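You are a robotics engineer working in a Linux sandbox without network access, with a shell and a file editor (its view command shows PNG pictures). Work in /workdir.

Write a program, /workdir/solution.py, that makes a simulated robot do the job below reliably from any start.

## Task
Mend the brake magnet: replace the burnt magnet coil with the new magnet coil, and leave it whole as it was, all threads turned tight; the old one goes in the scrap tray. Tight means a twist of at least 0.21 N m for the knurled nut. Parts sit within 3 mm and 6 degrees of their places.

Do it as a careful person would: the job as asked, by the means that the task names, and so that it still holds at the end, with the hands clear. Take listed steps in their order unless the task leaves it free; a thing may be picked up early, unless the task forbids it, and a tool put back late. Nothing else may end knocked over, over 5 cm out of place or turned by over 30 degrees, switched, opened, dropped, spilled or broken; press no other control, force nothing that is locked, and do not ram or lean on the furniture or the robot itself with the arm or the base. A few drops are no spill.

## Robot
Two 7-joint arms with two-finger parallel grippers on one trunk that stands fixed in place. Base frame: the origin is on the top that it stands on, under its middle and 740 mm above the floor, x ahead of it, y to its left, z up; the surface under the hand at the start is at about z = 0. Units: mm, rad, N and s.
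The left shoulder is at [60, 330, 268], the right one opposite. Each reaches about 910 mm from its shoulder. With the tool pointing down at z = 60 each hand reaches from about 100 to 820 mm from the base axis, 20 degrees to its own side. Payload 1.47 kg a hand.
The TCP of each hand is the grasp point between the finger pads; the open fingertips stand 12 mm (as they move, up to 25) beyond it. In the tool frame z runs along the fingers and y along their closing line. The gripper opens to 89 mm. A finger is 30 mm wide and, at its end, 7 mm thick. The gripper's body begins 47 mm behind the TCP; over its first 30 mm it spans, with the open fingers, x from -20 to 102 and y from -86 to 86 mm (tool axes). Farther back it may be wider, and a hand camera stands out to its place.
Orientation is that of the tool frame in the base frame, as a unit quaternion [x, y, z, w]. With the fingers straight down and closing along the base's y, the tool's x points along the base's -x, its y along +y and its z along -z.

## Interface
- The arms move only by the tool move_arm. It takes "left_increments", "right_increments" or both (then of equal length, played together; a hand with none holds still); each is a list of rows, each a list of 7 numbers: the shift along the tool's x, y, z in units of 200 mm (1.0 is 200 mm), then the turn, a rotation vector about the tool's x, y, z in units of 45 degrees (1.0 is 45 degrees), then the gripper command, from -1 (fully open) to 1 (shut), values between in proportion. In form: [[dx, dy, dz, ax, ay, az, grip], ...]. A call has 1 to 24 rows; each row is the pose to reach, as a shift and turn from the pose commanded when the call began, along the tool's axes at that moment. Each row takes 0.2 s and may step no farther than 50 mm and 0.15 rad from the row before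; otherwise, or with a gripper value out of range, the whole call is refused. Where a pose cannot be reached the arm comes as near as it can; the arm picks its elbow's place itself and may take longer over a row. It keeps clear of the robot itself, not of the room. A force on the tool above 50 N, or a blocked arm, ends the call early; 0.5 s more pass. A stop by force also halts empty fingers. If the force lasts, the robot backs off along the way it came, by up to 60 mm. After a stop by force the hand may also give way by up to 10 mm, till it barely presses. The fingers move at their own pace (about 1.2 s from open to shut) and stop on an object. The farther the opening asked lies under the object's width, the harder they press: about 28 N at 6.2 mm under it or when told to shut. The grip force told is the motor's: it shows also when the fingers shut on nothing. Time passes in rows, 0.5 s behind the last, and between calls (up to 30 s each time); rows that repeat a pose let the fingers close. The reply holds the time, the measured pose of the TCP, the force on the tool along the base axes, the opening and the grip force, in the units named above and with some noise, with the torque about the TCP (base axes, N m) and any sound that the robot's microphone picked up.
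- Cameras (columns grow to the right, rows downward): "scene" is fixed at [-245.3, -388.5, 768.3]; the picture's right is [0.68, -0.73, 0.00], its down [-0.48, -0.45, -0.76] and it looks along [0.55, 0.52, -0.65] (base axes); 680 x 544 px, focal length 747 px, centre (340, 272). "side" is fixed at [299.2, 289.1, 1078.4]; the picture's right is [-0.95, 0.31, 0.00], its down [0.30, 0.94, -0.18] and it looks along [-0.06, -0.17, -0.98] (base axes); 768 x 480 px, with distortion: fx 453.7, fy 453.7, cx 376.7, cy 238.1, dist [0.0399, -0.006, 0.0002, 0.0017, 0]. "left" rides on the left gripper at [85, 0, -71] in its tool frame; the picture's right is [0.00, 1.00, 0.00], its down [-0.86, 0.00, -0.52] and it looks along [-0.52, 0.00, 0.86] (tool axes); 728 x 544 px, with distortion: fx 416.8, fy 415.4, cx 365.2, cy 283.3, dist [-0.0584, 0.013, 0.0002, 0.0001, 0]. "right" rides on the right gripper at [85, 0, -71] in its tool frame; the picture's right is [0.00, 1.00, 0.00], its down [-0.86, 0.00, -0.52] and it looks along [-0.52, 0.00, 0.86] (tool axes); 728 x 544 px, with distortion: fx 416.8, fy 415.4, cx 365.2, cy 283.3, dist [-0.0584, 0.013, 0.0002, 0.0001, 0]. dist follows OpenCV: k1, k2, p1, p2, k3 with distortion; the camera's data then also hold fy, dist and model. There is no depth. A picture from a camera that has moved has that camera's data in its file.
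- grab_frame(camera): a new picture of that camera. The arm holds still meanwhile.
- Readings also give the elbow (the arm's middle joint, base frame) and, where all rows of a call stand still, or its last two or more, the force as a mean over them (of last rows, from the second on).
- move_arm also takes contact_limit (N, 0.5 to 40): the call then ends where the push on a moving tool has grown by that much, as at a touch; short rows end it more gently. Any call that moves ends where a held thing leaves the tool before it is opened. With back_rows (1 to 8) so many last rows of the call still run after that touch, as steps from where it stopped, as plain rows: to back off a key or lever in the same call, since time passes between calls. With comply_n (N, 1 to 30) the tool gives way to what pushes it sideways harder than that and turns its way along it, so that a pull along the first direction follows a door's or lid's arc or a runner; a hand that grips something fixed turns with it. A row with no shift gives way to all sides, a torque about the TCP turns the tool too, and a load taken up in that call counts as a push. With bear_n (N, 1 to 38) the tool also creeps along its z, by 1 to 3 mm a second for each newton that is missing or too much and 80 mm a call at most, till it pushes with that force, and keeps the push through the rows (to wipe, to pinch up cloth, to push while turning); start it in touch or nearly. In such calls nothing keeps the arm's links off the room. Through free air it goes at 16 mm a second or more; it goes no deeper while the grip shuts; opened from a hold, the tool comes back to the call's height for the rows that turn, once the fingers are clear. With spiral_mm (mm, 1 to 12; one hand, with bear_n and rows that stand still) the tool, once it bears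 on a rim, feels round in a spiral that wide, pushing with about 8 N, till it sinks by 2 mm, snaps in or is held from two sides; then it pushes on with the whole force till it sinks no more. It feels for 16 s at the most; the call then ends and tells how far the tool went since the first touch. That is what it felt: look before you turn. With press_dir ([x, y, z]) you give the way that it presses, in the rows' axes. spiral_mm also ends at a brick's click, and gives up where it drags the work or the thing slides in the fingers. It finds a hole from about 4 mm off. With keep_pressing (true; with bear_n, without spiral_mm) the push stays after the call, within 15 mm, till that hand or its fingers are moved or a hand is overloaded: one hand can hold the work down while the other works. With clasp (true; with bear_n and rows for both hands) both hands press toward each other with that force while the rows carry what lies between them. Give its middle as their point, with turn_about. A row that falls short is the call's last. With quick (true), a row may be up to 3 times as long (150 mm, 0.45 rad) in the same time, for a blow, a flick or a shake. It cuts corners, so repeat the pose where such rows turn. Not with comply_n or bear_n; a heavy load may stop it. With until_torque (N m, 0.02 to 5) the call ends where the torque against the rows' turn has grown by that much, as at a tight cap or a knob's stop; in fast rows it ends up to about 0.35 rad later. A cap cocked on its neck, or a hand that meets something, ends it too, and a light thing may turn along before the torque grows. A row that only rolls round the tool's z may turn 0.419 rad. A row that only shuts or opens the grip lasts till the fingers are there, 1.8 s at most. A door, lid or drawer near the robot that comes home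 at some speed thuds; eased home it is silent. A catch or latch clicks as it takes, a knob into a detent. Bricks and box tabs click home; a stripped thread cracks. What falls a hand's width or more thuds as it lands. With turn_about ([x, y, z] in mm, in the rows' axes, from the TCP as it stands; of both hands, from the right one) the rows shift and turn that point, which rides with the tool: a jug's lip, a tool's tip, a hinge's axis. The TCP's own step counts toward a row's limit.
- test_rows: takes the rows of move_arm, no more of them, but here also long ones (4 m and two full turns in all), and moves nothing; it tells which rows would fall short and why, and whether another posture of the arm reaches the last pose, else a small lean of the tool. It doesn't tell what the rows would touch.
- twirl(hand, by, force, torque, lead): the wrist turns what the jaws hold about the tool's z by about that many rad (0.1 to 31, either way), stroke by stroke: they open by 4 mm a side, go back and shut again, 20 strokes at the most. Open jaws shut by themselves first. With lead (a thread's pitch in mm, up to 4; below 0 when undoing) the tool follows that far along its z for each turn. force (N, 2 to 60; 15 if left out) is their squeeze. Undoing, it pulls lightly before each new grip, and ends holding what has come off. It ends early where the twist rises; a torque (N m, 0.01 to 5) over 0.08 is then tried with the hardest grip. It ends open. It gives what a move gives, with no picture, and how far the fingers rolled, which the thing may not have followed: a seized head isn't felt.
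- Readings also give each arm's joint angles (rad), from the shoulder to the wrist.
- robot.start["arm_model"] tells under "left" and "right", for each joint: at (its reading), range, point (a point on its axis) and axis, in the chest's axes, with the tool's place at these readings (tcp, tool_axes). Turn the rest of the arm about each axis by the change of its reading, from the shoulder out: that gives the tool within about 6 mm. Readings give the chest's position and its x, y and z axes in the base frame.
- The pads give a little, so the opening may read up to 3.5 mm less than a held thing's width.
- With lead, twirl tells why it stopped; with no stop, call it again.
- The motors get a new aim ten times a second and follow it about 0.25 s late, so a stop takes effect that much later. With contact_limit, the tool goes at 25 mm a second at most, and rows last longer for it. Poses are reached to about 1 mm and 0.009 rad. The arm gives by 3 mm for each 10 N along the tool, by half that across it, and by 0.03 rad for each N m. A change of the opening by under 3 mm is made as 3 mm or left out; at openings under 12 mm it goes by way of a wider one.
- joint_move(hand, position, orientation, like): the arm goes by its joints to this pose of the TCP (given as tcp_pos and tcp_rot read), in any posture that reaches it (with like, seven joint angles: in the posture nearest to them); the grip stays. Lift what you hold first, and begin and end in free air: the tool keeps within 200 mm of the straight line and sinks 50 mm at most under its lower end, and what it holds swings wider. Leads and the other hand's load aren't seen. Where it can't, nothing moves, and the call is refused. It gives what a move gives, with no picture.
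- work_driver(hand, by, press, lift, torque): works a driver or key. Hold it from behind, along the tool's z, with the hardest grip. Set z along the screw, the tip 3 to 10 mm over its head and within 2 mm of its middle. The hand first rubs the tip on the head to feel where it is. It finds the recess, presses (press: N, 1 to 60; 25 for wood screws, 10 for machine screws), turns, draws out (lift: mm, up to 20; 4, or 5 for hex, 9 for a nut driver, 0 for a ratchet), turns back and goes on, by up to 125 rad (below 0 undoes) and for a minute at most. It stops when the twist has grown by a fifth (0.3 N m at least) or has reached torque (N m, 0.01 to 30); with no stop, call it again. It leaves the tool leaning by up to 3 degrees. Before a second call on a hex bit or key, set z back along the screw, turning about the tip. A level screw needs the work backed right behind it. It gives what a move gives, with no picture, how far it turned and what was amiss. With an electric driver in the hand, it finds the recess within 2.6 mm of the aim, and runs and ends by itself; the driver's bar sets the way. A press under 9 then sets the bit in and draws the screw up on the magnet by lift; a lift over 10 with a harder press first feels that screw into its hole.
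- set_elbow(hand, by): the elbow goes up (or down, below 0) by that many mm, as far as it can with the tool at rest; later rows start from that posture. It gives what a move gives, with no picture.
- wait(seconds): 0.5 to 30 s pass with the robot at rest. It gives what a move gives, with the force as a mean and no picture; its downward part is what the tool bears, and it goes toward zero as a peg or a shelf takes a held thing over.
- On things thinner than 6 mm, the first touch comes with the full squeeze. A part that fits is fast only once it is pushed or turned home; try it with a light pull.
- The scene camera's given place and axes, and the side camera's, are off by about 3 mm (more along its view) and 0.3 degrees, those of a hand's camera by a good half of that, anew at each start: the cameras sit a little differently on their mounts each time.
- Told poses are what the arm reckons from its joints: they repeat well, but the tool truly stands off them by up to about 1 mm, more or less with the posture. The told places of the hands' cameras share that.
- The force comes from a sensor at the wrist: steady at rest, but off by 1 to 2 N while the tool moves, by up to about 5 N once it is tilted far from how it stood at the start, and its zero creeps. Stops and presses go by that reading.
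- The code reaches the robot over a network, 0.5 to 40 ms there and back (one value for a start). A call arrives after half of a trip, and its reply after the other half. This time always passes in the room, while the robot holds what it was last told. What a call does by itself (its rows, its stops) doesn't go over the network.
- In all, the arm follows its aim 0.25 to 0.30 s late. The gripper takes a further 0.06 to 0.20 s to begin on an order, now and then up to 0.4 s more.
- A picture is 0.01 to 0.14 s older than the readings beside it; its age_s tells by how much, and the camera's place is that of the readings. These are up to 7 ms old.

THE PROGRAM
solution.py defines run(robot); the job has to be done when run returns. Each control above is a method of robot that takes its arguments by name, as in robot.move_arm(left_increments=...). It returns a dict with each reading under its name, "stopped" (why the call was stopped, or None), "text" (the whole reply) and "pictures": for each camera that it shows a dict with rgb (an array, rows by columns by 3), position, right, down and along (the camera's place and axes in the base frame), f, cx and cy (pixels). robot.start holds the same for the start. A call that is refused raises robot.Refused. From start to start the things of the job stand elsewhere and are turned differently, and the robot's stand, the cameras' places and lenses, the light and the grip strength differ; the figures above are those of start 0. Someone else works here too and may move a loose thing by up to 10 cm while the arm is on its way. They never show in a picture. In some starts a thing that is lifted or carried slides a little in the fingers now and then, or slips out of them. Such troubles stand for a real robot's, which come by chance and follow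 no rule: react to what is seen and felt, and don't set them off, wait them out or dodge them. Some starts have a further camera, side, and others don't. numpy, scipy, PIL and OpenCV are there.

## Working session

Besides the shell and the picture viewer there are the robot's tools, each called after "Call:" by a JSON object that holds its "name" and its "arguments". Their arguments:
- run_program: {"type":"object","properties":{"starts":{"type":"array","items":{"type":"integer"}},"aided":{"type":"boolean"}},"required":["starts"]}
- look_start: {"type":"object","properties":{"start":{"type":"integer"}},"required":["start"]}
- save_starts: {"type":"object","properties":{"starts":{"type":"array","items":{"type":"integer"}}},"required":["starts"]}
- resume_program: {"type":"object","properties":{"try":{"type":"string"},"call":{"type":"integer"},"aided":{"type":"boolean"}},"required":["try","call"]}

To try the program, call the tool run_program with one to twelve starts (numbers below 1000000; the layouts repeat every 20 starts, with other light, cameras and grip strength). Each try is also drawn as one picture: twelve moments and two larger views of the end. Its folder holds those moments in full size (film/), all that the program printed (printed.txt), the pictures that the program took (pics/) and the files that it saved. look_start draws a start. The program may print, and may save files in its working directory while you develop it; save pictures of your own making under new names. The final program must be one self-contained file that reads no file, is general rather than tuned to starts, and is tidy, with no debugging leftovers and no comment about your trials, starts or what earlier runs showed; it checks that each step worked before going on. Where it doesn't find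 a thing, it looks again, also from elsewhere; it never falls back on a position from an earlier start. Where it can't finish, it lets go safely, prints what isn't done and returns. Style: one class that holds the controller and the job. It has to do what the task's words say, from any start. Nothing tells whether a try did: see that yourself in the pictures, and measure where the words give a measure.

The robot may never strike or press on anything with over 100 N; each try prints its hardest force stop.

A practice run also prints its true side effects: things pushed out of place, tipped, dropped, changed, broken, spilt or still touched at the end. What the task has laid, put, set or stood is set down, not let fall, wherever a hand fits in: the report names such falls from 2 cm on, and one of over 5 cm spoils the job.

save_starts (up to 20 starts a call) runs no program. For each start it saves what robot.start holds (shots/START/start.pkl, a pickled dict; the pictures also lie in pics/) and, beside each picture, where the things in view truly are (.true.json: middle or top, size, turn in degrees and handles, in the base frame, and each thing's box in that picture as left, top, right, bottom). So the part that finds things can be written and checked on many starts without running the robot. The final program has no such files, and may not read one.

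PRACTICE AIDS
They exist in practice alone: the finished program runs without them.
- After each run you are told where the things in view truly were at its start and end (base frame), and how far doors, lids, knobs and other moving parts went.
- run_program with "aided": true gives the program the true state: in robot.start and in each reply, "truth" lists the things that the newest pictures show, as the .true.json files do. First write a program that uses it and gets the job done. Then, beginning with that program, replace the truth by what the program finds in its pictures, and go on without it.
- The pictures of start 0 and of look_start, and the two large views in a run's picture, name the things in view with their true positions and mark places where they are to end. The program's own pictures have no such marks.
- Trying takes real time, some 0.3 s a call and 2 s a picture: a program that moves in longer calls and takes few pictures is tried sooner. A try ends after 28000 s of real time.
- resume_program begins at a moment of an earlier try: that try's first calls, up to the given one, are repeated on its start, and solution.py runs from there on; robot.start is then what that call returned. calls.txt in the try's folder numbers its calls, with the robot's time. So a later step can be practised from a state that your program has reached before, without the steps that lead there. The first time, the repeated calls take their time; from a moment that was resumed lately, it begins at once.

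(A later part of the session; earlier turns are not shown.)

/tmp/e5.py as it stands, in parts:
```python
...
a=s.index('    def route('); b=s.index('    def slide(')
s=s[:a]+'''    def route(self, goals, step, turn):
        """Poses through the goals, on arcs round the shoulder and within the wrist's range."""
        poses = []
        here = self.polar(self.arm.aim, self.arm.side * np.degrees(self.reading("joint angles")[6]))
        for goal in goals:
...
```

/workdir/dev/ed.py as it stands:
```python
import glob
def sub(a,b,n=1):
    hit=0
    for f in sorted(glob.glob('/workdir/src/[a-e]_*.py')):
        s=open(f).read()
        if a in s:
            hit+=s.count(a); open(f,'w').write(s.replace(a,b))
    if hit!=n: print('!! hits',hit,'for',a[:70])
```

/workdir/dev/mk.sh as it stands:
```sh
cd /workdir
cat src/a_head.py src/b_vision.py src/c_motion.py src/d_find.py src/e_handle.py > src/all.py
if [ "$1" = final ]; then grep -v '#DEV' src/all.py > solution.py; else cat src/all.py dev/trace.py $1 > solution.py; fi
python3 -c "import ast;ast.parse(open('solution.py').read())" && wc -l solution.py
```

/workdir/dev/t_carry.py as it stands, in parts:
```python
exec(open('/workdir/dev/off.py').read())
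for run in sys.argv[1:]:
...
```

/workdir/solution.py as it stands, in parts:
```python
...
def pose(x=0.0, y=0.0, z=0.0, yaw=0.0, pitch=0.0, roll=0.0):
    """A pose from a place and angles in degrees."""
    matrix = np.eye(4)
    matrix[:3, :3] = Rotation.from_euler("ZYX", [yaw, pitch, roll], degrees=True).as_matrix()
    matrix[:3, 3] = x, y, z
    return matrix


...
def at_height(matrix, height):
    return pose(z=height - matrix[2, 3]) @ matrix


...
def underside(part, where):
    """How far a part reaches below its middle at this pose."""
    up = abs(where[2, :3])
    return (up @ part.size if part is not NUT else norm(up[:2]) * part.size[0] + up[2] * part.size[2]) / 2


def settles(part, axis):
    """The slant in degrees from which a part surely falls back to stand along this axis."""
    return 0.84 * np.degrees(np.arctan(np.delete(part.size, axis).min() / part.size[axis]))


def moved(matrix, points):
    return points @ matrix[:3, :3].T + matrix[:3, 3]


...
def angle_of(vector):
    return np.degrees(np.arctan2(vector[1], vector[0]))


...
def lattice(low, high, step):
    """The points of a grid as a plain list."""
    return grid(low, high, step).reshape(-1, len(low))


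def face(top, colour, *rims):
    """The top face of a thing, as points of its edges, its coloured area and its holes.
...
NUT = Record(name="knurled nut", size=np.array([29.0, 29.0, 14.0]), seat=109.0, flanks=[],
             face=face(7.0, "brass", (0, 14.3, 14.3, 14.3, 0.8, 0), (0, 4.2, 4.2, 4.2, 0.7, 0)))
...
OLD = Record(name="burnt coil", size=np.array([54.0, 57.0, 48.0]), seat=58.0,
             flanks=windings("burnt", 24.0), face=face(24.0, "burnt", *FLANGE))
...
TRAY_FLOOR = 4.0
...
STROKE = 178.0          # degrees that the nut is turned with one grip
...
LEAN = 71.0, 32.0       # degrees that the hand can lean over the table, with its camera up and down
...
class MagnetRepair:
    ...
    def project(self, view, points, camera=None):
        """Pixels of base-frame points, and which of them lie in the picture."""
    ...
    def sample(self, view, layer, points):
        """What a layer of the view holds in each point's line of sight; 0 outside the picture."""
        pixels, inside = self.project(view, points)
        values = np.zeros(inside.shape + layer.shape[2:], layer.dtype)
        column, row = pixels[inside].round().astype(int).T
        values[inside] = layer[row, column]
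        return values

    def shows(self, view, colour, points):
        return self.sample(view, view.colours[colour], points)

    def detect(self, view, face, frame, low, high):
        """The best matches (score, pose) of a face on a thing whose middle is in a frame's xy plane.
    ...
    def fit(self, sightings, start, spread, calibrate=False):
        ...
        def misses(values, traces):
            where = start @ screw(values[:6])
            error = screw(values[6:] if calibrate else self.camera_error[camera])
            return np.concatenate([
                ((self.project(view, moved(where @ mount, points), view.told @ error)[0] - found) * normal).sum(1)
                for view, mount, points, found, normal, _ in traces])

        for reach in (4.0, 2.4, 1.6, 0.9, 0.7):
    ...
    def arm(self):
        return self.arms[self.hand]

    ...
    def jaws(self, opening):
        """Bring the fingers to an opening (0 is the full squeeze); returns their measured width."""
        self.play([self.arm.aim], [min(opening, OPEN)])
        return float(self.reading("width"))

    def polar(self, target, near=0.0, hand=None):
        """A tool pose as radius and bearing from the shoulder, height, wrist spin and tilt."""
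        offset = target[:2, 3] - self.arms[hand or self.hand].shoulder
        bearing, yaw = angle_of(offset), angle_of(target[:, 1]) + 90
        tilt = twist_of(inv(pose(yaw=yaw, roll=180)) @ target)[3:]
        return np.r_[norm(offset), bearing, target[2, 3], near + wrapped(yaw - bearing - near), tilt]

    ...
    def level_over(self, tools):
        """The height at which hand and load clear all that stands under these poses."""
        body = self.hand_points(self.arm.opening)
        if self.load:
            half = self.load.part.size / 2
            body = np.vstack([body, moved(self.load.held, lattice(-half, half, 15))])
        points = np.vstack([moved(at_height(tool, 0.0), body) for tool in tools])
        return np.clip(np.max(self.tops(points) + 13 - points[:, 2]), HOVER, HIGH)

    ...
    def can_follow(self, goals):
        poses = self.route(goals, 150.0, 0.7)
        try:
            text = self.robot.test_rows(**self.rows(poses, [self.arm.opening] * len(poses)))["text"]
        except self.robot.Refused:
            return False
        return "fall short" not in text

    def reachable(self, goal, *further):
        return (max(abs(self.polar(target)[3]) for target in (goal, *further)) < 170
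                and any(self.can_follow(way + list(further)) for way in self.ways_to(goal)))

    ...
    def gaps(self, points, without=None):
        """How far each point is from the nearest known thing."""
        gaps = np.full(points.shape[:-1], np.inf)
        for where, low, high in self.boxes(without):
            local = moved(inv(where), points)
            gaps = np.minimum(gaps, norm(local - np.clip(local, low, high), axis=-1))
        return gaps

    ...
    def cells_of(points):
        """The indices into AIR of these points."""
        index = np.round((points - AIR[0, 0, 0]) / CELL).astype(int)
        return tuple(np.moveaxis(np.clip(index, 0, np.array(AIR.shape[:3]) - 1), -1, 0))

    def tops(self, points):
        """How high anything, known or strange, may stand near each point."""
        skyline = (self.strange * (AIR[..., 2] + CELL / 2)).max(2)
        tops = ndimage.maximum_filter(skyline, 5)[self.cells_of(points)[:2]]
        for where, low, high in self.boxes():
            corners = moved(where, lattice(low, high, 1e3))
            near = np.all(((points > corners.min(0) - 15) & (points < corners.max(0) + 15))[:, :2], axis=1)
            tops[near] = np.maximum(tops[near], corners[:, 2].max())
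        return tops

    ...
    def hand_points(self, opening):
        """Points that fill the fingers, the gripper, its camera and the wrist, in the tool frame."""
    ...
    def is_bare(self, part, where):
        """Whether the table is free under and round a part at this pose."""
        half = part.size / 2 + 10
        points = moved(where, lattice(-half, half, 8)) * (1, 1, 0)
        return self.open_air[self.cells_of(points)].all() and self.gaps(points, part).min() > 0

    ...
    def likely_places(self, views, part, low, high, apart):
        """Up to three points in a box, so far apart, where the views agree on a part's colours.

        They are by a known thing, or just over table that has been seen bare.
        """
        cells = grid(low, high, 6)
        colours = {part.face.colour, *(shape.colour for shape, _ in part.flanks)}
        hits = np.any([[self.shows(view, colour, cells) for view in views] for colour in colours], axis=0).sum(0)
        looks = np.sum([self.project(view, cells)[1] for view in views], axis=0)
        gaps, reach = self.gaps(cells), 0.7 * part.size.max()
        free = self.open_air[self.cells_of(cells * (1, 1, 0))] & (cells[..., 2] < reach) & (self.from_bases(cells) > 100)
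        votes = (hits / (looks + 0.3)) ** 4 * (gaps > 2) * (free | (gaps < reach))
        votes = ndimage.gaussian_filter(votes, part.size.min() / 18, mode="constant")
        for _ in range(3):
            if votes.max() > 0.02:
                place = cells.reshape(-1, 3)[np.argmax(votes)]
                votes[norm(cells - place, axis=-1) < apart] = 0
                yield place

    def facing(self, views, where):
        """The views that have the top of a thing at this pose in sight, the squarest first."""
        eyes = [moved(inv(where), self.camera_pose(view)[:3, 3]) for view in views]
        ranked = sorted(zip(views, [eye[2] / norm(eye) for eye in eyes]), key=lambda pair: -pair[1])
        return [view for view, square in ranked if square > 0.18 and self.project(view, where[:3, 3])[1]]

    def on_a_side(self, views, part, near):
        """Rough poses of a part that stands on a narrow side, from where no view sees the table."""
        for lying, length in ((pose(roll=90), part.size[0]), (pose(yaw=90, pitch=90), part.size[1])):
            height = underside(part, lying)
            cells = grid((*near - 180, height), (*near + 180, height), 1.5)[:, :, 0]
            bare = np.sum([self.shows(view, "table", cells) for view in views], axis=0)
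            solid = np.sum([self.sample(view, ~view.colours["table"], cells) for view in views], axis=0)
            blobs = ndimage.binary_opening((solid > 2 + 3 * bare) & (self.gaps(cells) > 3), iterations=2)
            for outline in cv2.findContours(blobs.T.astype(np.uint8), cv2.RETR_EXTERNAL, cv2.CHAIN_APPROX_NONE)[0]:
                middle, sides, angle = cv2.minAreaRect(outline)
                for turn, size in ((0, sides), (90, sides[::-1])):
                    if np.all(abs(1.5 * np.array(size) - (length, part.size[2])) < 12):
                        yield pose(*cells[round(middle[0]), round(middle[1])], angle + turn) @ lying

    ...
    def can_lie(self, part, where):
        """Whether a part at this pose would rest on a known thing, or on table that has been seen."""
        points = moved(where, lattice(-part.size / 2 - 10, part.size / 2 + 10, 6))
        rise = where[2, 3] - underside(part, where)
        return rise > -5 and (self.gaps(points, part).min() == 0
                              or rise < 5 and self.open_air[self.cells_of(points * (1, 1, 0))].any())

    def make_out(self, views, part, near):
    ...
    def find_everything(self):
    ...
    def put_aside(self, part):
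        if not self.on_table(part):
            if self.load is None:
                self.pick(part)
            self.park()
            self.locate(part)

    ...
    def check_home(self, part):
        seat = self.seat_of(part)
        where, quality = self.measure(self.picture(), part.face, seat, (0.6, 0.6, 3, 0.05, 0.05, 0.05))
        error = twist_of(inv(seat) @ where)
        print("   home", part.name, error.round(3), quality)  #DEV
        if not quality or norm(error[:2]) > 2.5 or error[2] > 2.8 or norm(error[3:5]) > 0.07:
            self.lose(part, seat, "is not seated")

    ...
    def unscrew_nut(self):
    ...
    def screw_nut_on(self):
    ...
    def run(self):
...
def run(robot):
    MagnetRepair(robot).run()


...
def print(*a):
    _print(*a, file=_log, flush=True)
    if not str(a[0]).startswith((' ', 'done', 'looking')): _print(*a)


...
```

```bash
cd /workdir; cp -r src src_v2e; sh dev/mk.sh final; awk 'length>110{print FILENAME":"FNR": "length": "$0}' solution.py | cut -c1-190; cat > dev/lint.py <<'EOF'
import ast,collections
src=open('/workdir/solution.py').read(); T=ast.parse(src)
loads=collections.Counter(n.id for n in ast.walk(T) if isinstance(n,ast.Name) and isinstance(n.ctx,ast.Load))
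attrs=collections.Counter(n.attr for n in ast.walk(T) if isinstance(n,ast.Attribute) and isinstance(n.ctx,ast.Load))
for n in T.body:
    names=[]
    if isinstance(n,(ast.Import,ast.ImportFrom)): names=[a.asname or a.name for a in n.names]
    elif isinstance(n,ast.Assign): names=[x.id for t in n.targets for x in ast.walk(t) if isinstance(x,ast.Name)]
    elif isinstance(n,ast.FunctionDef): names=[n.name]
    elif isinstance(n,ast.ClassDef):
        for f in n.body:
            if isinstance(f,ast.FunctionDef) and not attrs[f.name] and f.name!='__init__': print('unused method',f.name)
    for x in names:
        if not loads[x]: print('unused',x)
for f in ast.walk(T):
    if isinstance(f,ast.FunctionDef):
        L={n.id for n in ast.walk(f) if isinstance(n,ast.Name) and isinstance(n.ctx,ast.Load)}
        S={n.id for n in ast.walk(f) if isinstance(n,ast.Name) and isinstance(n.ctx,ast.Store)}|{a.arg for a in f.args.args}
        if S-L-{'_'}: print(f.name,'unused locals',S-L-{'_'})
for n in ast.walk(T):
    if isinstance(n,ast.Attribute) and isinstance(n.ctx,ast.Store) and not attrs[n.attr]: print('attr never read',n.attr)
print('no docstring:',[f.name for f in ast.walk(T) if isinstance(f,ast.FunctionDef) and not ast.get_docstring(f)])
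EOF
python3 dev/lint.py
```

```text
1493 solution.py
solution.py:330: 114:                 ((self.project(view, moved(where @ mount, points), view.told @ error)[0] - found) * normal).sum(1)
solution.py:339: 119:                 slopes = np.array([misses(values + step, traces) - miss for step in 1e-4 * np.eye(len(values))]) / 1e-4
solution.py:341: 113:                 values -= np.linalg.solve(weighted @ slopes.T + np.diag(prior), weighted @ miss + prior * values)
solution.py:478: 113:         for doubtful, poses in groupby(route, lambda tool: self.strange[self.cells_of(moved(tool, body))].any()):
solution.py:593: 112:             layer = ndimage.maximum_filter(layer, 3 if level % 2 else 1) & outside & ~self.open_air[:, :, level]
solution.py:637: 124:         unseen = np.mean([self.strange[self.cells_of(points + side)].sum() for side in lattice((-7, -7, 0), (7, 7, 0), 14)])
solution.py:698: 113:         for number, spin in enumerate(np.arange(-150, 151, 60) * (-1 if self.polar(self.arm.aim)[3] > 0 else 1)):
solution.py:710: 113:         area, holes = (self.sample(view, view.tones, moved(where, points)) for points in (face.area, face.holes))
solution.py:718: 114:         found = [(*match, view) for view in views for match in self.detect(view, face, pose(z=height), low, high)]
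solution.py:780: 113:         hits = np.any([[self.shows(view, colour, cells) for view in views] for colour in colours], axis=0).sum(0)
solution.py:783: 121:         free = self.open_air[self.cells_of(cells * (1, 1, 0))] & (cells[..., 2] < reach) & (self.from_bases(cells) > 100)
solution.py:806: 115:             for outline in cv2.findContours(blobs.T.astype(np.uint8), cv2.RETR_EXTERNAL, cv2.CHAIN_APPROX_NONE)[0]:
solution.py:822: 114:         for place in self.likely_places(views, part, (*near - 150, 4), (*near + 150, 160), 0.4 * part.size.max()):
solution.py:835: 115:             sightings = [(view, shape, side) for shape, side in sides for view in self.facing(views, where @ side)]
solution.py:945: 117:             stations = [pose(*magnet[:2, 3], 160, self.sweep + share * STROKE, roll=180) for share in (0.5, 0, -0.5)]
solution.py:989: 117:         sides = [(pose(yaw=turn), part is NUT or turn % 180 == 0, part.size[1 - turn % 180 // 90]) for turn in turns]
solution.py:998: 127:             leaning = (slant / 30) ** 2 + (off / 45) ** 2 + 2 * camera_down + 12 * (off > settles(part, 2) + LEAN[camera_down])
solution.py:1001: 113:             deepest = (tips[:, 2].min() - where[2, 3] + underside(part, where) - 1.0) / np.cos(np.radians(slant))
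solution.py:1005: 116:                     awkward = 4 * (not proper) + abs(shift) / 5 + (1 + depth / 4 if jaws[2, 1] else 1 - depth / 5.5)
solution.py:1024: 122:         options = sorted((option for option in options if np.isfinite(option.cost)), key=lambda option: option.cost)[:100]
solution.py:1025: 123:         for option in sorted(options, key=lambda option: ((option.cost - options[0].cost) // 5, hands.index(option.hand))):
solution.py:1263: 117:         spots = [at_height(tray, TRAY_FLOOR + underside(OLD, stance)) @ pose(x, y, 0, yaw - angle_of(along)) @ stance
unused run
no docstring: ['at_height', 'moved', 'wrapped', 'angle_of', 'run', '__init__', 'camera_pose', 'shows', 'arm', 'reading', 'tcp', 'forget', 'from_polar', 'can_follow', 'reachable', 'rise_to', 'picture', 'find_everything', 'seat_of', 'holding', 'let_go', 'put_aside', 'check_home', 'unscrew_nut', 'screw_nut_on', 'run', 'respond', 'misses', 'likeness', 'cost']
```

```bash
cd /workdir; cat > /tmp/e5.py <<'EOF'
import sys; sys.path.insert(0,'/workdir/dev')
from ed import sub
sub('''            return np.concatenate([
                ((self.project(view, moved(where @ mount, points), view.told @ error)[0] - found) * normal).sum(1)
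                for view, mount, points, found, normal, _ in traces])
''','''            return np.concatenate([
                (self.project(view, moved(where @ mount, points), view.told @ error)[0] - found) * normal
                for view, mount, points, found, normal, _ in traces]).sum(1)
''')
sub('''                slopes = np.array([misses(values + step, traces) - miss for step in 1e-4 * np.eye(len(values))]) / 1e-4
                weighted = slopes * strength / (1 + (miss / (0.35 * reach)) ** 2) / 0.5 ** 2
                values -= np.linalg.solve(weighted @ slopes.T + np.diag(prior), weighted @ miss + prior * values)
''','''                nudged = values + 1e-4 * np.eye(len(values))
                slopes = np.array([misses(other, traces) - miss for other in nudged]) / 1e-4
                weighted = slopes * strength / (1 + (miss / (0.35 * reach)) ** 2) / 0.5 ** 2
                stiffness = weighted @ slopes.T + np.diag(prior)
                values -= np.linalg.solve(stiffness, weighted @ miss + prior * values)
''')
sub('''        body = self.hand_points(self.arm.opening)
        route = self.route(goals, 30.0 if self.load else 42.0, 0.135)
        for doubtful, poses in groupby(route, lambda tool: self.strange[self.cells_of(moved(tool, body))].any()):
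''','''        body = self.hand_points(self.arm.opening)
        route = self.route(goals, 30.0 if self.load else 42.0, 0.135)
        for doubtful, poses in groupby(route, lambda tool: self.in_strange_air(moved(tool, body)) > 0):
''')
sub('''            layer = ndimage.maximum_filter(layer, 3 if level % 2 else 1) & outside & ~self.open_air[:, :, level]
            self.strange[:, :, level] = layer
''','''            layer = ndimage.maximum_filter(layer, 3 if level % 2 else 1)
            self.strange[:, :, level] = layer = layer & outside & ~self.open_air[:, :, level]
''')
sub('''    def tops(self, points):''','''    def in_strange_air(self, points):
        """How many of these points lie where something may stand."""
        return self.strange[self.cells_of(points)].sum()

    def seen_bare(self, points):
        """Whether the table under each point has been seen bare."""
        return self.open_air[self.cells_of(points * (1, 1, 0))]

    def tops(self, points):''')
sub('''np.mean([self.strange[self.cells_of(points + side)].sum() for side in lattice((-7, -7, 0), (7, 7, 0), 14)])''',
    '''np.mean([self.in_strange_air(points + side) for side in lattice((-7, -7, 0), (7, 7, 0), 14)])''')
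sub('''        return self.open_air[self.cells_of(points)].all() and''','''        return self.seen_bare(points).all() and''')
sub('''        for number, spin in enumerate(np.arange(-150, 151, 60) * (-1 if self.polar(self.arm.aim)[3] > 0 else 1)):
''','''        way = -1 if self.polar(self.arm.aim)[3] > 0 else 1
        for number, spin in enumerate(way * np.arange(-150, 151, 60)):
''')
sub('''        area, holes = (self.sample(view, view.tones, moved(where, points)) for points in (face.area, face.holes))
''','''        area = self.sample(view, view.tones, moved(where, face.area))
        holes = self.sample(view, view.tones, moved(where, face.holes))
''')
sub('''        found = [(*match, view) for view in views for match in self.detect(view, face, pose(z=height), low, high)]
''','''        found = [(*match, view) for view in views
                 for match in self.detect(view, face, pose(z=height), low, high)]
''')
sub('''        hits = np.any([[self.shows(view, colour, cells) for view in views] for colour in colours], axis=0).sum(0)
''','''        hits = sum(np.any([self.shows(view, colour, cells) for colour in colours], axis=0) for view in views)
''')
sub('''        looks = np.sum([self.project(view, cells)[1] for view in views], axis=0)
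''','''        looks = sum(self.project(view, cells)[1] for view in views)
''')
sub('''        free = self.open_air[self.cells_of(cells * (1, 1, 0))] & (cells''','''        free = self.seen_bare(cells) & (cells''')
sub('''            bare = np.sum([self.shows(view, "table", cells) for view in views], axis=0)
            solid = np.sum([self.sample(view, ~view.colours["table"], cells) for view in views], axis=0)
''','''            bare = sum(self.shows(view, "table", cells) for view in views)
            solid = sum(self.sample(view, ~view.colours["table"], cells) for view in views)
''')
sub('''            for outline in cv2.findContours(blobs.T.astype(np.uint8), cv2.RETR_EXTERNAL, cv2.CHAIN_APPROX_NONE)[0]:
''','''            for outline in cv2.findContours(np.uint8(blobs.T), cv2.RETR_EXTERNAL, cv2.CHAIN_APPROX_NONE)[0]:
''')
sub('''        for place in self.likely_places(views, part, (*near - 150, 4), (*near + 150, 160), 0.4 * part.size.max()):
''','''        box = (*near - 150, 4), (*near + 150, 160)
        for place in self.likely_places(views, part, *box, 0.4 * part.size.max()):
''')
sub('''            sightings = [(view, shape, side) for shape, side in sides for view in self.facing(views, where @ side)]
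''','''            sightings = [(view, shape, side) for shape, side in sides
                         for view in self.facing(views, where @ side)]
''')
sub('''        return rise > -5 and (self.gaps(points, part).min() == 0
                              or rise < 5 and self.open_air[self.cells_of(points * (1, 1, 0))].any())
''','''        return rise > -5 and (self.gaps(points, part).min() == 0 or rise < 5 and self.seen_bare(points).any())
''')
sub('''            stations = [pose(*magnet[:2, 3], 160, self.sweep + share * STROKE, roll=180) for share in (0.5, 0, -0.5)]
''','''            stations = [pose(*magnet[:2, 3], 160, self.sweep + share * STROKE, roll=180)
                        for share in (0.5, 0, -0.5)]
''')
sub('''        sides = [(pose(yaw=turn), part is NUT or turn % 180 == 0, part.size[1 - turn % 180 // 90]) for turn in turns]
''','''        sides = [(pose(yaw=turn), part is NUT or turn % 180 == 0, part.size[1 - turn % 180 // 90])
                 for turn in turns]
''')
sub('''            leaning = (slant / 30) ** 2 + (off / 45) ** 2 + 2 * camera_down + 12 * (off > settles(part, 2) + LEAN[camera_down])
''','''            needs_two_goes = off > settles(part, 2) + LEAN[camera_down]
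            leaning = (slant / 30) ** 2 + (off / 45) ** 2 + 2 * camera_down + 12 * needs_two_goes
''')
sub('''            deepest = (tips[:, 2].min() - where[2, 3] + underside(part, where) - 1.0) / np.cos(np.radians(slant))
''','''            ground = where[2, 3] - underside(part, where)
            deepest = (tips[:, 2].min() - ground - 1.0) / np.cos(np.radians(slant))
''')
sub('''                    awkward = 4 * (not proper) + abs(shift) / 5 + (1 + depth / 4 if jaws[2, 1] else 1 - depth / 5.5)
                    yield Record(part=part, grip=pose(shift) @ grip @ pose(z=depth - reach), width=width,
                                 proper=proper, cost=awkward + leaning)
''','''                    awkward = abs(shift) / 5 + (1 + depth / 4 if jaws[2, 1] else 1 - depth / 5.5)
                    yield Record(part=part, grip=pose(shift) @ grip @ pose(z=depth - reach), width=width,
                                 proper=proper, cost=4 * (not proper) + awkward + leaning)
''')
sub('''        options = sorted((option for option in options if np.isfinite(option.cost)), key=lambda option: option.cost)[:100]
        for option in sorted(options, key=lambda option: ((option.cost - options[0].cost) // 5, hands.index(option.hand))):
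''','''        options.sort(key=lambda option: option.cost)
        options = [option for option in options[:100] if np.isfinite(option.cost)]
        for option in sorted(options, key=lambda one: ((one.cost - options[0].cost) // 5, hands.index(one.hand))):
''')
sub('''        spots = [at_height(tray, TRAY_FLOOR + underside(OLD, stance)) @ pose(x, y, 0, yaw - angle_of(along)) @ stance
''','''        middle = at_height(tray, TRAY_FLOOR + underside(OLD, stance))
        spots = [middle @ pose(x, y, 0, yaw - angle_of(along)) @ stance
''')
EOF
python3 /tmp/e5.py; sh dev/mk.sh final; awk 'length>110{print FILENAME":"FNR": "length": "$0}' solution.py | cut -c1-190; python3 dev/lint.py | head -5; grep -n -i -e 'trial' -e 'start [0-9]' -e 'earlier' -e 'open(' -e 'truth' -e DEV solution.py
```

```text
1513 solution.py
solution.py:1044: 114:         for option in sorted(options, key=lambda one: ((one.cost - options[0].cost) // 5, hands.index(one.hand))):
unused run
no docstring: ['at_height', 'moved', 'wrapped', 'angle_of', 'run', '__init__', 'camera_pose', 'shows', 'arm', 'reading', 'tcp', 'forget', 'from_polar', 'can_follow', 'reachable', 'rise_to', 'picture', 'find_everything', 'seat_of', 'holding', 'let_go', 'put_aside', 'check_home', 'unscrew_nut', 'screw_nut_on', 'run', 'respond', 'misses', 'likeness', 'cost']
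```

```bash
cd /workdir; cat > /tmp/e6.py <<'EOF'
import sys; sys.path.insert(0,'/workdir/dev')
from ed import sub
sub('''        for option in sorted(options, key=lambda one: ((one.cost - options[0].cost) // 5, hands.index(one.hand))):
''','''        least = options[0].cost if options else 0.0
        for option in sorted(options, key=lambda one: ((one.cost - least) // 5, hands.index(one.hand))):
''')
sub('''    def can_follow(self, goals):
''','''    def can_follow(self, goals):
        """Whether the arm can go through the goals, whatever it would touch."""
''')
sub('''    def reachable(self, goal, *further):
''','''    def reachable(self, goal, *further):
        """Whether the hand can travel to a goal, and on from there to the further ones."""
''')
sub('''    def find_everything(self):
''','''    def find_everything(self):
        """Find the magnet, the new coil and the tray, with one hand's camera after the other."""
''')
sub('''    def put_aside(self, part):
''','''    def put_aside(self, part):
        """Have a part lie on the table, out of the way."""
''')
sub('''    def check_home(self, part):
''','''    def check_home(self, part):
        """See that a part sits level in its place."""
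''')
sub('''    def unscrew_nut(self):
''','''    def unscrew_nut(self):
        """Undo the nut stroke by stroke till a light pull takes it off, and lay it aside."""
''')
sub('''    def screw_nut_on(self):
''','''    def screw_nut_on(self):
        """Start the nut on its thread, run it down, tighten it and check the twist that it took."""
''')
sub('''    def run(self):
''','''    def run(self):
        """Do the steps in their order. However that ends, set down what is held and draw back."""
''')
EOF
python3 /tmp/e6.py; sh dev/mk.sh final; awk 'length>110' solution.py; cp -r src src_v2f; md5sum solution.py
```

```text
1522 solution.py
f251fafaa67989fe778425db15454fb2  solution.py
```

Call:
{"name": "run_program", "arguments": {"starts": [1000,1001,1002,1003,1004,1005,1006,1007,1008,1009]}}

```text
start 1000: the program ran to its end; ended at 466 s after 251 calls; force stops 0; side effects: none; picture: runs/042_start1000/film.png
truly, at the start (base frame, mm): magnet coil middle [334.0, 75.0, 24.0], turned 144.0 degrees; keeper bar middle [245.0, 100.0, 94.0], turned -90.0 degrees; knurled nut middle [245.0, 100.0, 109.0], turned -90.0 degrees; burnt magnet coil middle [245.0, 100.0, 58.0], turned -90.0 degrees; scrap tray top [250.0, -150.0, 4.0], turned -90.0 degrees; scrap tray middle [250.0, -150.0, 15.0], turned -90.0 degrees; leaflet middle [621.0, 258.0, 133.0], turned -90.0 degrees; brake motor middle [598.0, -270.0, 82.0], turned -82.0 degrees; end shield middle [325.0, -380.0, 12.0], turned 4.0 degrees
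truly, at the end (base frame, mm): magnet coil middle [245.0, 99.0, 58.0], turned 90.0 degrees; keeper bar middle [245.0, 100.0, 94.0], turned -90.0 degrees; knurled nut middle [245.0, 100.0, 109.0], turned 139.0 degrees; burnt magnet coil middle [258.0, -149.0, 28.0], turned -90.0 degrees; scrap tray top [250.0, -150.0, 4.0], turned -90.0 degrees; scrap tray middle [250.0, -150.0, 15.0], turned -90.0 degrees
done: find the magnet, the new coil and the tray
done: take the nut off
done: take the keeper bar off
done: put the burnt coil in the scrap tray
done: put the new coil on the core
done: put the keeper bar back
the nut took a twist of 0.28 N m
done: screw the nut on tight

start 1001: the program ran to its end; ended at 602 s after 369 calls; force stops 0; side effects: none; picture: runs/042_start1001/film.png
truly, at the start (base frame, mm): magnet coil middle [178.0, 240.0, 24.0], turned -163.0 degrees; keeper bar middle [245.0, 0.0, 94.0], turned -90.0 degrees; knurled nut middle [245.0, 0.0, 109.0], turned -90.0 degrees; burnt magnet coil middle [245.0, 0.0, 58.0], turned -90.0 degrees; scrap tray top [250.0, -250.0, 4.0], turned -90.0 degrees; leaflet middle [573.0, 201.0, 133.0], turned -106.0 degrees; scrap tray middle [250.0, -250.0, 15.0], turned -90.0 degrees; brake motor middle [598.0, -370.0, 82.0], turned -82.0 degrees
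truly, at the end (base frame, mm): magnet coil middle [245.0, -1.0, 58.0], turned -90.0 degrees; keeper bar middle [245.0, 0.0, 94.0], turned -90.0 degrees; knurled nut middle [245.0, 0.0, 109.0], turned 46.0 degrees; burnt magnet coil middle [258.0, -250.0, 28.0], turned -90.0 degrees; scrap tray top [250.0, -250.0, 4.0], turned -90.0 degrees; scrap tray middle [250.0, -250.0, 15.0], turned -90.0 degrees; leaflet middle [573.0, 201.0, 133.0], turned -106.0 degrees
done: find the magnet, the new coil and the tray
trying again: the knurled nut slipped out of the fingers
looking for the knurled nut
done: take the nut off
trying again: the keeper bar slipped out of the fingers
looking for the keeper bar
done: take the keeper bar off
done: put the burnt coil in the scrap tray
done: put the new coil on the core
done: put the keeper bar back
the nut took a twist of 0.34 N m
done: screw the nut on tight

start 1002: the program ran to its end; ended at 453 s after 249 calls; force stops 0; side effects: none; picture: runs/042_start1002/film.png
truly, at the start (base frame, mm): magnet coil middle [184.0, 199.0, 24.0], turned 171.0 degrees; keeper bar middle [195.0, 50.0, 94.0], turned -90.0 degrees; knurled nut middle [195.0, 50.0, 109.0], turned -90.0 degrees; burnt magnet coil middle [195.0, 50.0, 58.0], turned -90.0 degrees; scrap tray top [200.0, -200.0, 4.0], turned -90.0 degrees; leaflet middle [452.0, 187.0, 133.0], turned -89.0 degrees; brake motor middle [548.0, -320.0, 82.0], turned -82.0 degrees; scrap tray middle [200.0, -200.0, 15.0], turned -90.0 degrees
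truly, at the end (base frame, mm): magnet coil middle [195.0, 50.0, 58.0], turned 90.0 degrees; keeper bar middle [195.0, 50.0, 94.0], turned -90.0 degrees; knurled nut middle [195.0, 50.0, 109.0], turned -77.0 degrees; burnt magnet coil middle [207.0, -184.0, 28.0], turned -90.0 degrees; scrap tray top [200.0, -200.0, 4.0], turned -90.0 degrees; leaflet middle [452.0, 187.0, 133.0], turned -89.0 degrees; scrap tray middle [200.0, -200.0, 15.0], turned -90.0 degrees
done: find the magnet, the new coil and the tray
done: take the nut off
done: take the keeper bar off
done: put the burnt coil in the scrap tray
done: put the new coil on the core
done: put the keeper bar back
the nut took a twist of 0.28 N m
done: screw the nut on tight

start 1003: the program ran to its end; ended at 509 s after 301 calls; force stops 0; side effects: none; picture: runs/042_start1003/film.png
truly, at the start (base frame, mm): magnet coil middle [158.0, 169.0, 24.0], turned 29.0 degrees; keeper bar middle [245.0, 150.0, 94.0], turned -90.0 degrees; knurled nut middle [245.0, 150.0, 109.0], turned -90.0 degrees; burnt magnet coil middle [245.0, 150.0, 58.0], turned -90.0 degrees; scrap tray top [250.0, -100.0, 4.0], turned -90.0 degrees; leaflet middle [490.0, 330.0, 133.0], turned -86.0 degrees; brake motor middle [598.0, -220.0, 82.0], turned -82.0 degrees; scrap tray middle [250.0, -100.0, 15.0], turned -90.0 degrees
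truly, at the end (base frame, mm): magnet coil middle [245.0, 149.0, 58.0], turned 90.0 degrees; keeper bar middle [245.0, 149.0, 94.0], turned -90.0 degrees; knurled nut middle [245.0, 150.0, 109.0], turned 79.0 degrees; burnt magnet coil middle [258.0, -99.0, 28.0], turned -90.0 degrees; scrap tray top [250.0, -100.0, 4.0], turned -90.0 degrees; leaflet middle [490.0, 330.0, 133.0], turned -86.0 degrees; scrap tray middle [250.0, -100.0, 15.0], turned -90.0 degrees
done: find the magnet, the new coil and the tray
done: take the nut off
done: take the keeper bar off
done: put the burnt coil in the scrap tray
trying again: the new coil slipped out of the fingers
looking for the new coil
done: put the new coil on the core
done: put the keeper bar back
the nut took a twist of 0.31 N m
done: screw the nut on tight

start 1004: the program ran to its end; ended at 489 s after 256 calls; force stops 0; side effects: none; picture: runs/042_start1004/film.png
truly, at the start (base frame, mm): magnet coil middle [126.0, 145.0, 24.0], turned 163.0 degrees; keeper bar middle [245.0, -100.0, 94.0], turned -90.0 degrees; knurled nut middle [245.0, -100.0, 109.0], turned -90.0 degrees; burnt magnet coil middle [245.0, -100.0, 58.0], turned -90.0 degrees; scrap tray top [250.0, -350.0, 4.0], turned -90.0 degrees; leaflet middle [543.0, -67.0, 133.0], turned -83.0 degrees; scrap tray middle [250.0, -350.0, 15.0], turned -90.0 degrees; end shield middle [325.0, -580.0, 12.0], turned 4.0 degrees; brake motor middle [598.0, -470.0, 82.0], turned -82.0 degrees
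truly, at the end (base frame, mm): magnet coil middle [245.0, -100.0, 58.0], turned 90.0 degrees; keeper bar middle [245.0, -100.0, 94.0], turned -90.0 degrees; knurled nut middle [245.0, -100.0, 109.0], turned 54.0 degrees; burnt magnet coil middle [272.0, -350.0, 28.0], turned -180.0 degrees; scrap tray top [250.0, -350.0, 4.0], turned -90.0 degrees; leaflet middle [543.0, -67.0, 133.0], turned -83.0 degrees; scrap tray middle [250.0, -350.0, 15.0], turned -90.0 degrees
done: find the magnet, the new coil and the tray
done: take the nut off
done: take the keeper bar off
done: put the burnt coil in the scrap tray
done: put the new coil on the core
done: put the keeper bar back
the nut took a twist of 0.34 N m
done: screw the nut on tight

start 1005: the program ran to its end; ended at 495 s after 311 calls; force stops 0; side effects: none; picture: runs/042_start1005/film.png
truly, at the start (base frame, mm): magnet coil middle [198.0, 236.0, 24.0], turned -90.0 degrees; keeper bar middle [145.0, 100.0, 94.0], turned -90.0 degrees; knurled nut middle [145.0, 100.0, 109.0], turned -90.0 degrees; burnt magnet coil middle [145.0, 100.0, 58.0], turned -90.0 degrees; scrap tray top [150.0, -150.0, 4.0], turned -90.0 degrees; leaflet middle [528.0, 92.0, 133.0], turned -91.0 degrees; brake motor middle [498.0, -270.0, 82.0], turned -82.0 degrees; hook-up chart middle [796.0, -140.0, 183.0], turned 90.0 degrees
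truly, at the end (base frame, mm): magnet coil middle [145.0, 100.0, 58.0], turned -90.0 degrees; keeper bar middle [145.0, 100.0, 94.0], turned -91.0 degrees; knurled nut middle [145.0, 100.0, 109.0], turned 109.0 degrees; burnt magnet coil middle [158.0, -132.0, 28.0], turned -90.0 degrees; scrap tray top [150.0, -150.0, 4.0], turned -90.0 degrees; scrap tray middle [150.0, -150.0, 15.0], turned -90.0 degrees; leaflet middle [528.0, 92.0, 133.0], turned -91.0 degrees
done: find the magnet, the new coil and the tray
done: take the nut off
done: take the keeper bar off
done: put the burnt coil in the scrap tray
done: put the new coil on the core
done: put the keeper bar back
the nut took a twist of 0.35 N m
done: screw the nut on tight

start 1006: the program ran to its end; ended at 583 s after 328 calls; force stops 0; side effects: none; picture: runs/042_start1006/film.png
truly, at the start (base frame, mm): magnet coil middle [189.0, 278.0, 24.0], turned -72.0 degrees; keeper bar middle [245.0, 100.0, 94.0], turned -90.0 degrees; knurled nut middle [245.0, 100.0, 109.0], turned -90.0 degrees; burnt magnet coil middle [245.0, 100.0, 58.0], turned -90.0 degrees; scrap tray top [250.0, -150.0, 4.0], turned -90.0 degrees; leaflet middle [548.0, 178.0, 133.0], turned -94.0 degrees; brake motor middle [598.0, -270.0, 82.0], turned -82.0 degrees; scrap tray middle [250.0, -150.0, 15.0], turned -90.0 degrees
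truly, at the end (base frame, mm): magnet coil middle [245.0, 100.0, 58.0], turned -90.0 degrees; keeper bar middle [245.0, 100.0, 94.0], turned -90.0 degrees; knurled nut middle [245.0, 100.0, 109.0], turned 167.0 degrees; burnt magnet coil middle [259.0, -148.0, 28.0], turned -89.0 degrees; scrap tray top [250.0, -150.0, 4.0], turned -90.0 degrees; leaflet middle [548.0, 178.0, 133.0], turned -94.0 degrees; scrap tray middle [250.0, -150.0, 15.0], turned -90.0 degrees
done: find the magnet, the new coil and the tray
done: take the nut off
done: take the keeper bar off
done: put the burnt coil in the scrap tray
done: put the new coil on the core
done: put the keeper bar back
the nut took a twist of 0.30 N m
done: screw the nut on tight

start 1007: the program ran to its end; ended at 475 s after 254 calls; force stops 0; side effects: none; picture: runs/042_start1007/film.png
truly, at the start (base frame, mm): magnet coil middle [285.0, 183.0, 24.0], turned -139.0 degrees; keeper bar middle [195.0, 50.0, 94.0], turned -90.0 degrees; knurled nut middle [195.0, 50.0, 109.0], turned -90.0 degrees; burnt magnet coil middle [195.0, 50.0, 58.0], turned -90.0 degrees; scrap tray top [200.0, -200.0, 4.0], turned -90.0 degrees; leaflet middle [495.0, 166.0, 133.0], turned -88.0 degrees; scrap tray middle [200.0, -200.0, 15.0], turned -90.0 degrees; brake motor middle [548.0, -320.0, 82.0], turned -82.0 degrees
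truly, at the end (base frame, mm): magnet coil middle [195.0, 50.0, 58.0], turned -90.0 degrees; keeper bar middle [195.0, 49.0, 94.0], turned -90.0 degrees; knurled nut middle [195.0, 50.0, 109.0], turned 108.0 degrees; burnt magnet coil middle [208.0, -182.0, 28.0], turned -90.0 degrees; scrap tray top [200.0, -200.0, 4.0], turned -90.0 degrees; leaflet middle [495.0, 166.0, 133.0], turned -88.0 degrees; scrap tray middle [200.0, -200.0, 15.0], turned -90.0 degrees
done: find the magnet, the new coil and the tray
done: take the nut off
done: take the keeper bar off
done: put the burnt coil in the scrap tray
done: put the new coil on the core
done: put the keeper bar back
the nut took a twist of 0.33 N m
done: screw the nut on tight

start 1008: the program ran to its end; ended at 435 s after 239 calls; force stops 0; side effects: none; picture: runs/042_start1008/film.png
truly, at the start (base frame, mm): magnet coil middle [246.0, 46.0, 24.0], turned -81.0 degrees; keeper bar middle [145.0, 50.0, 94.0], turned -90.0 degrees; knurled nut middle [145.0, 50.0, 109.0], turned -90.0 degrees; burnt magnet coil middle [145.0, 50.0, 58.0], turned -90.0 degrees; scrap tray top [150.0, -200.0, 4.0], turned -90.0 degrees; leaflet middle [464.0, 219.0, 133.0], turned -85.0 degrees; brake motor middle [499.0, -320.0, 82.0], turned -82.0 degrees; end shield middle [225.0, -430.0, 12.0], turned 4.0 degrees
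truly, at the end (base frame, mm): magnet coil middle [145.0, 50.0, 58.0], turned -90.0 degrees; keeper bar middle [145.0, 50.0, 94.0], turned -90.0 degrees; knurled nut middle [145.0, 50.0, 109.0], turned 131.0 degrees; burnt magnet coil middle [158.0, -163.0, 28.0], turned -89.0 degrees; scrap tray top [150.0, -200.0, 4.0], turned -90.0 degrees; scrap tray middle [150.0, -200.0, 15.0], turned -90.0 degrees; leaflet middle [464.0, 219.0, 133.0], turned -85.0 degrees
done: find the magnet, the new coil and the tray
done: take the nut off
done: take the keeper bar off
done: put the burnt coil in the scrap tray
done: put the new coil on the core
done: put the keeper bar back
the nut took a twist of 0.38 N m
done: screw the nut on tight

start 1009: the program ran to its end; ended at 452 s after 249 calls; force stops 0; side effects: none; picture: runs/042_start1009/film.png
truly, at the start (base frame, mm): magnet coil middle [391.0, 114.0, 24.0], turned 79.0 degrees; keeper bar middle [245.0, 100.0, 94.0], turned -90.0 degrees; knurled nut middle [245.0, 100.0, 109.0], turned -90.0 degrees; burnt magnet coil middle [245.0, 100.0, 58.0], turned -90.0 degrees; scrap tray top [250.0, -150.0, 4.0], turned -90.0 degrees; scrap tray middle [250.0, -150.0, 15.0], turned -90.0 degrees; brake motor middle [598.0, -270.0, 82.0], turned -82.0 degrees; leaflet middle [609.0, 169.0, 133.0], turned -77.0 degrees; end shield middle [325.0, -380.0, 12.0], turned 4.0 degrees
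truly, at the end (base frame, mm): magnet coil middle [245.0, 100.0, 58.0], turned 90.0 degrees; keeper bar middle [245.0, 100.0, 94.0], turned -90.0 degrees; knurled nut middle [245.0, 100.0, 109.0], turned -164.0 degrees; burnt magnet coil middle [259.0, -151.0, 28.0], turned -90.0 degrees; scrap tray top [250.0, -150.0, 4.0], turned -90.0 degrees; scrap tray middle [250.0, -150.0, 15.0], turned -90.0 degrees; leaflet middle [609.0, 169.0, 133.0], turned -77.0 degrees
done: find the magnet, the new coil and the tray
done: take the nut off
done: take the keeper bar off
done: put the burnt coil in the scrap tray
done: put the new coil on the core
done: put the keeper bar back
the nut took a twist of 0.33 N m
done: screw the nut on tight
```

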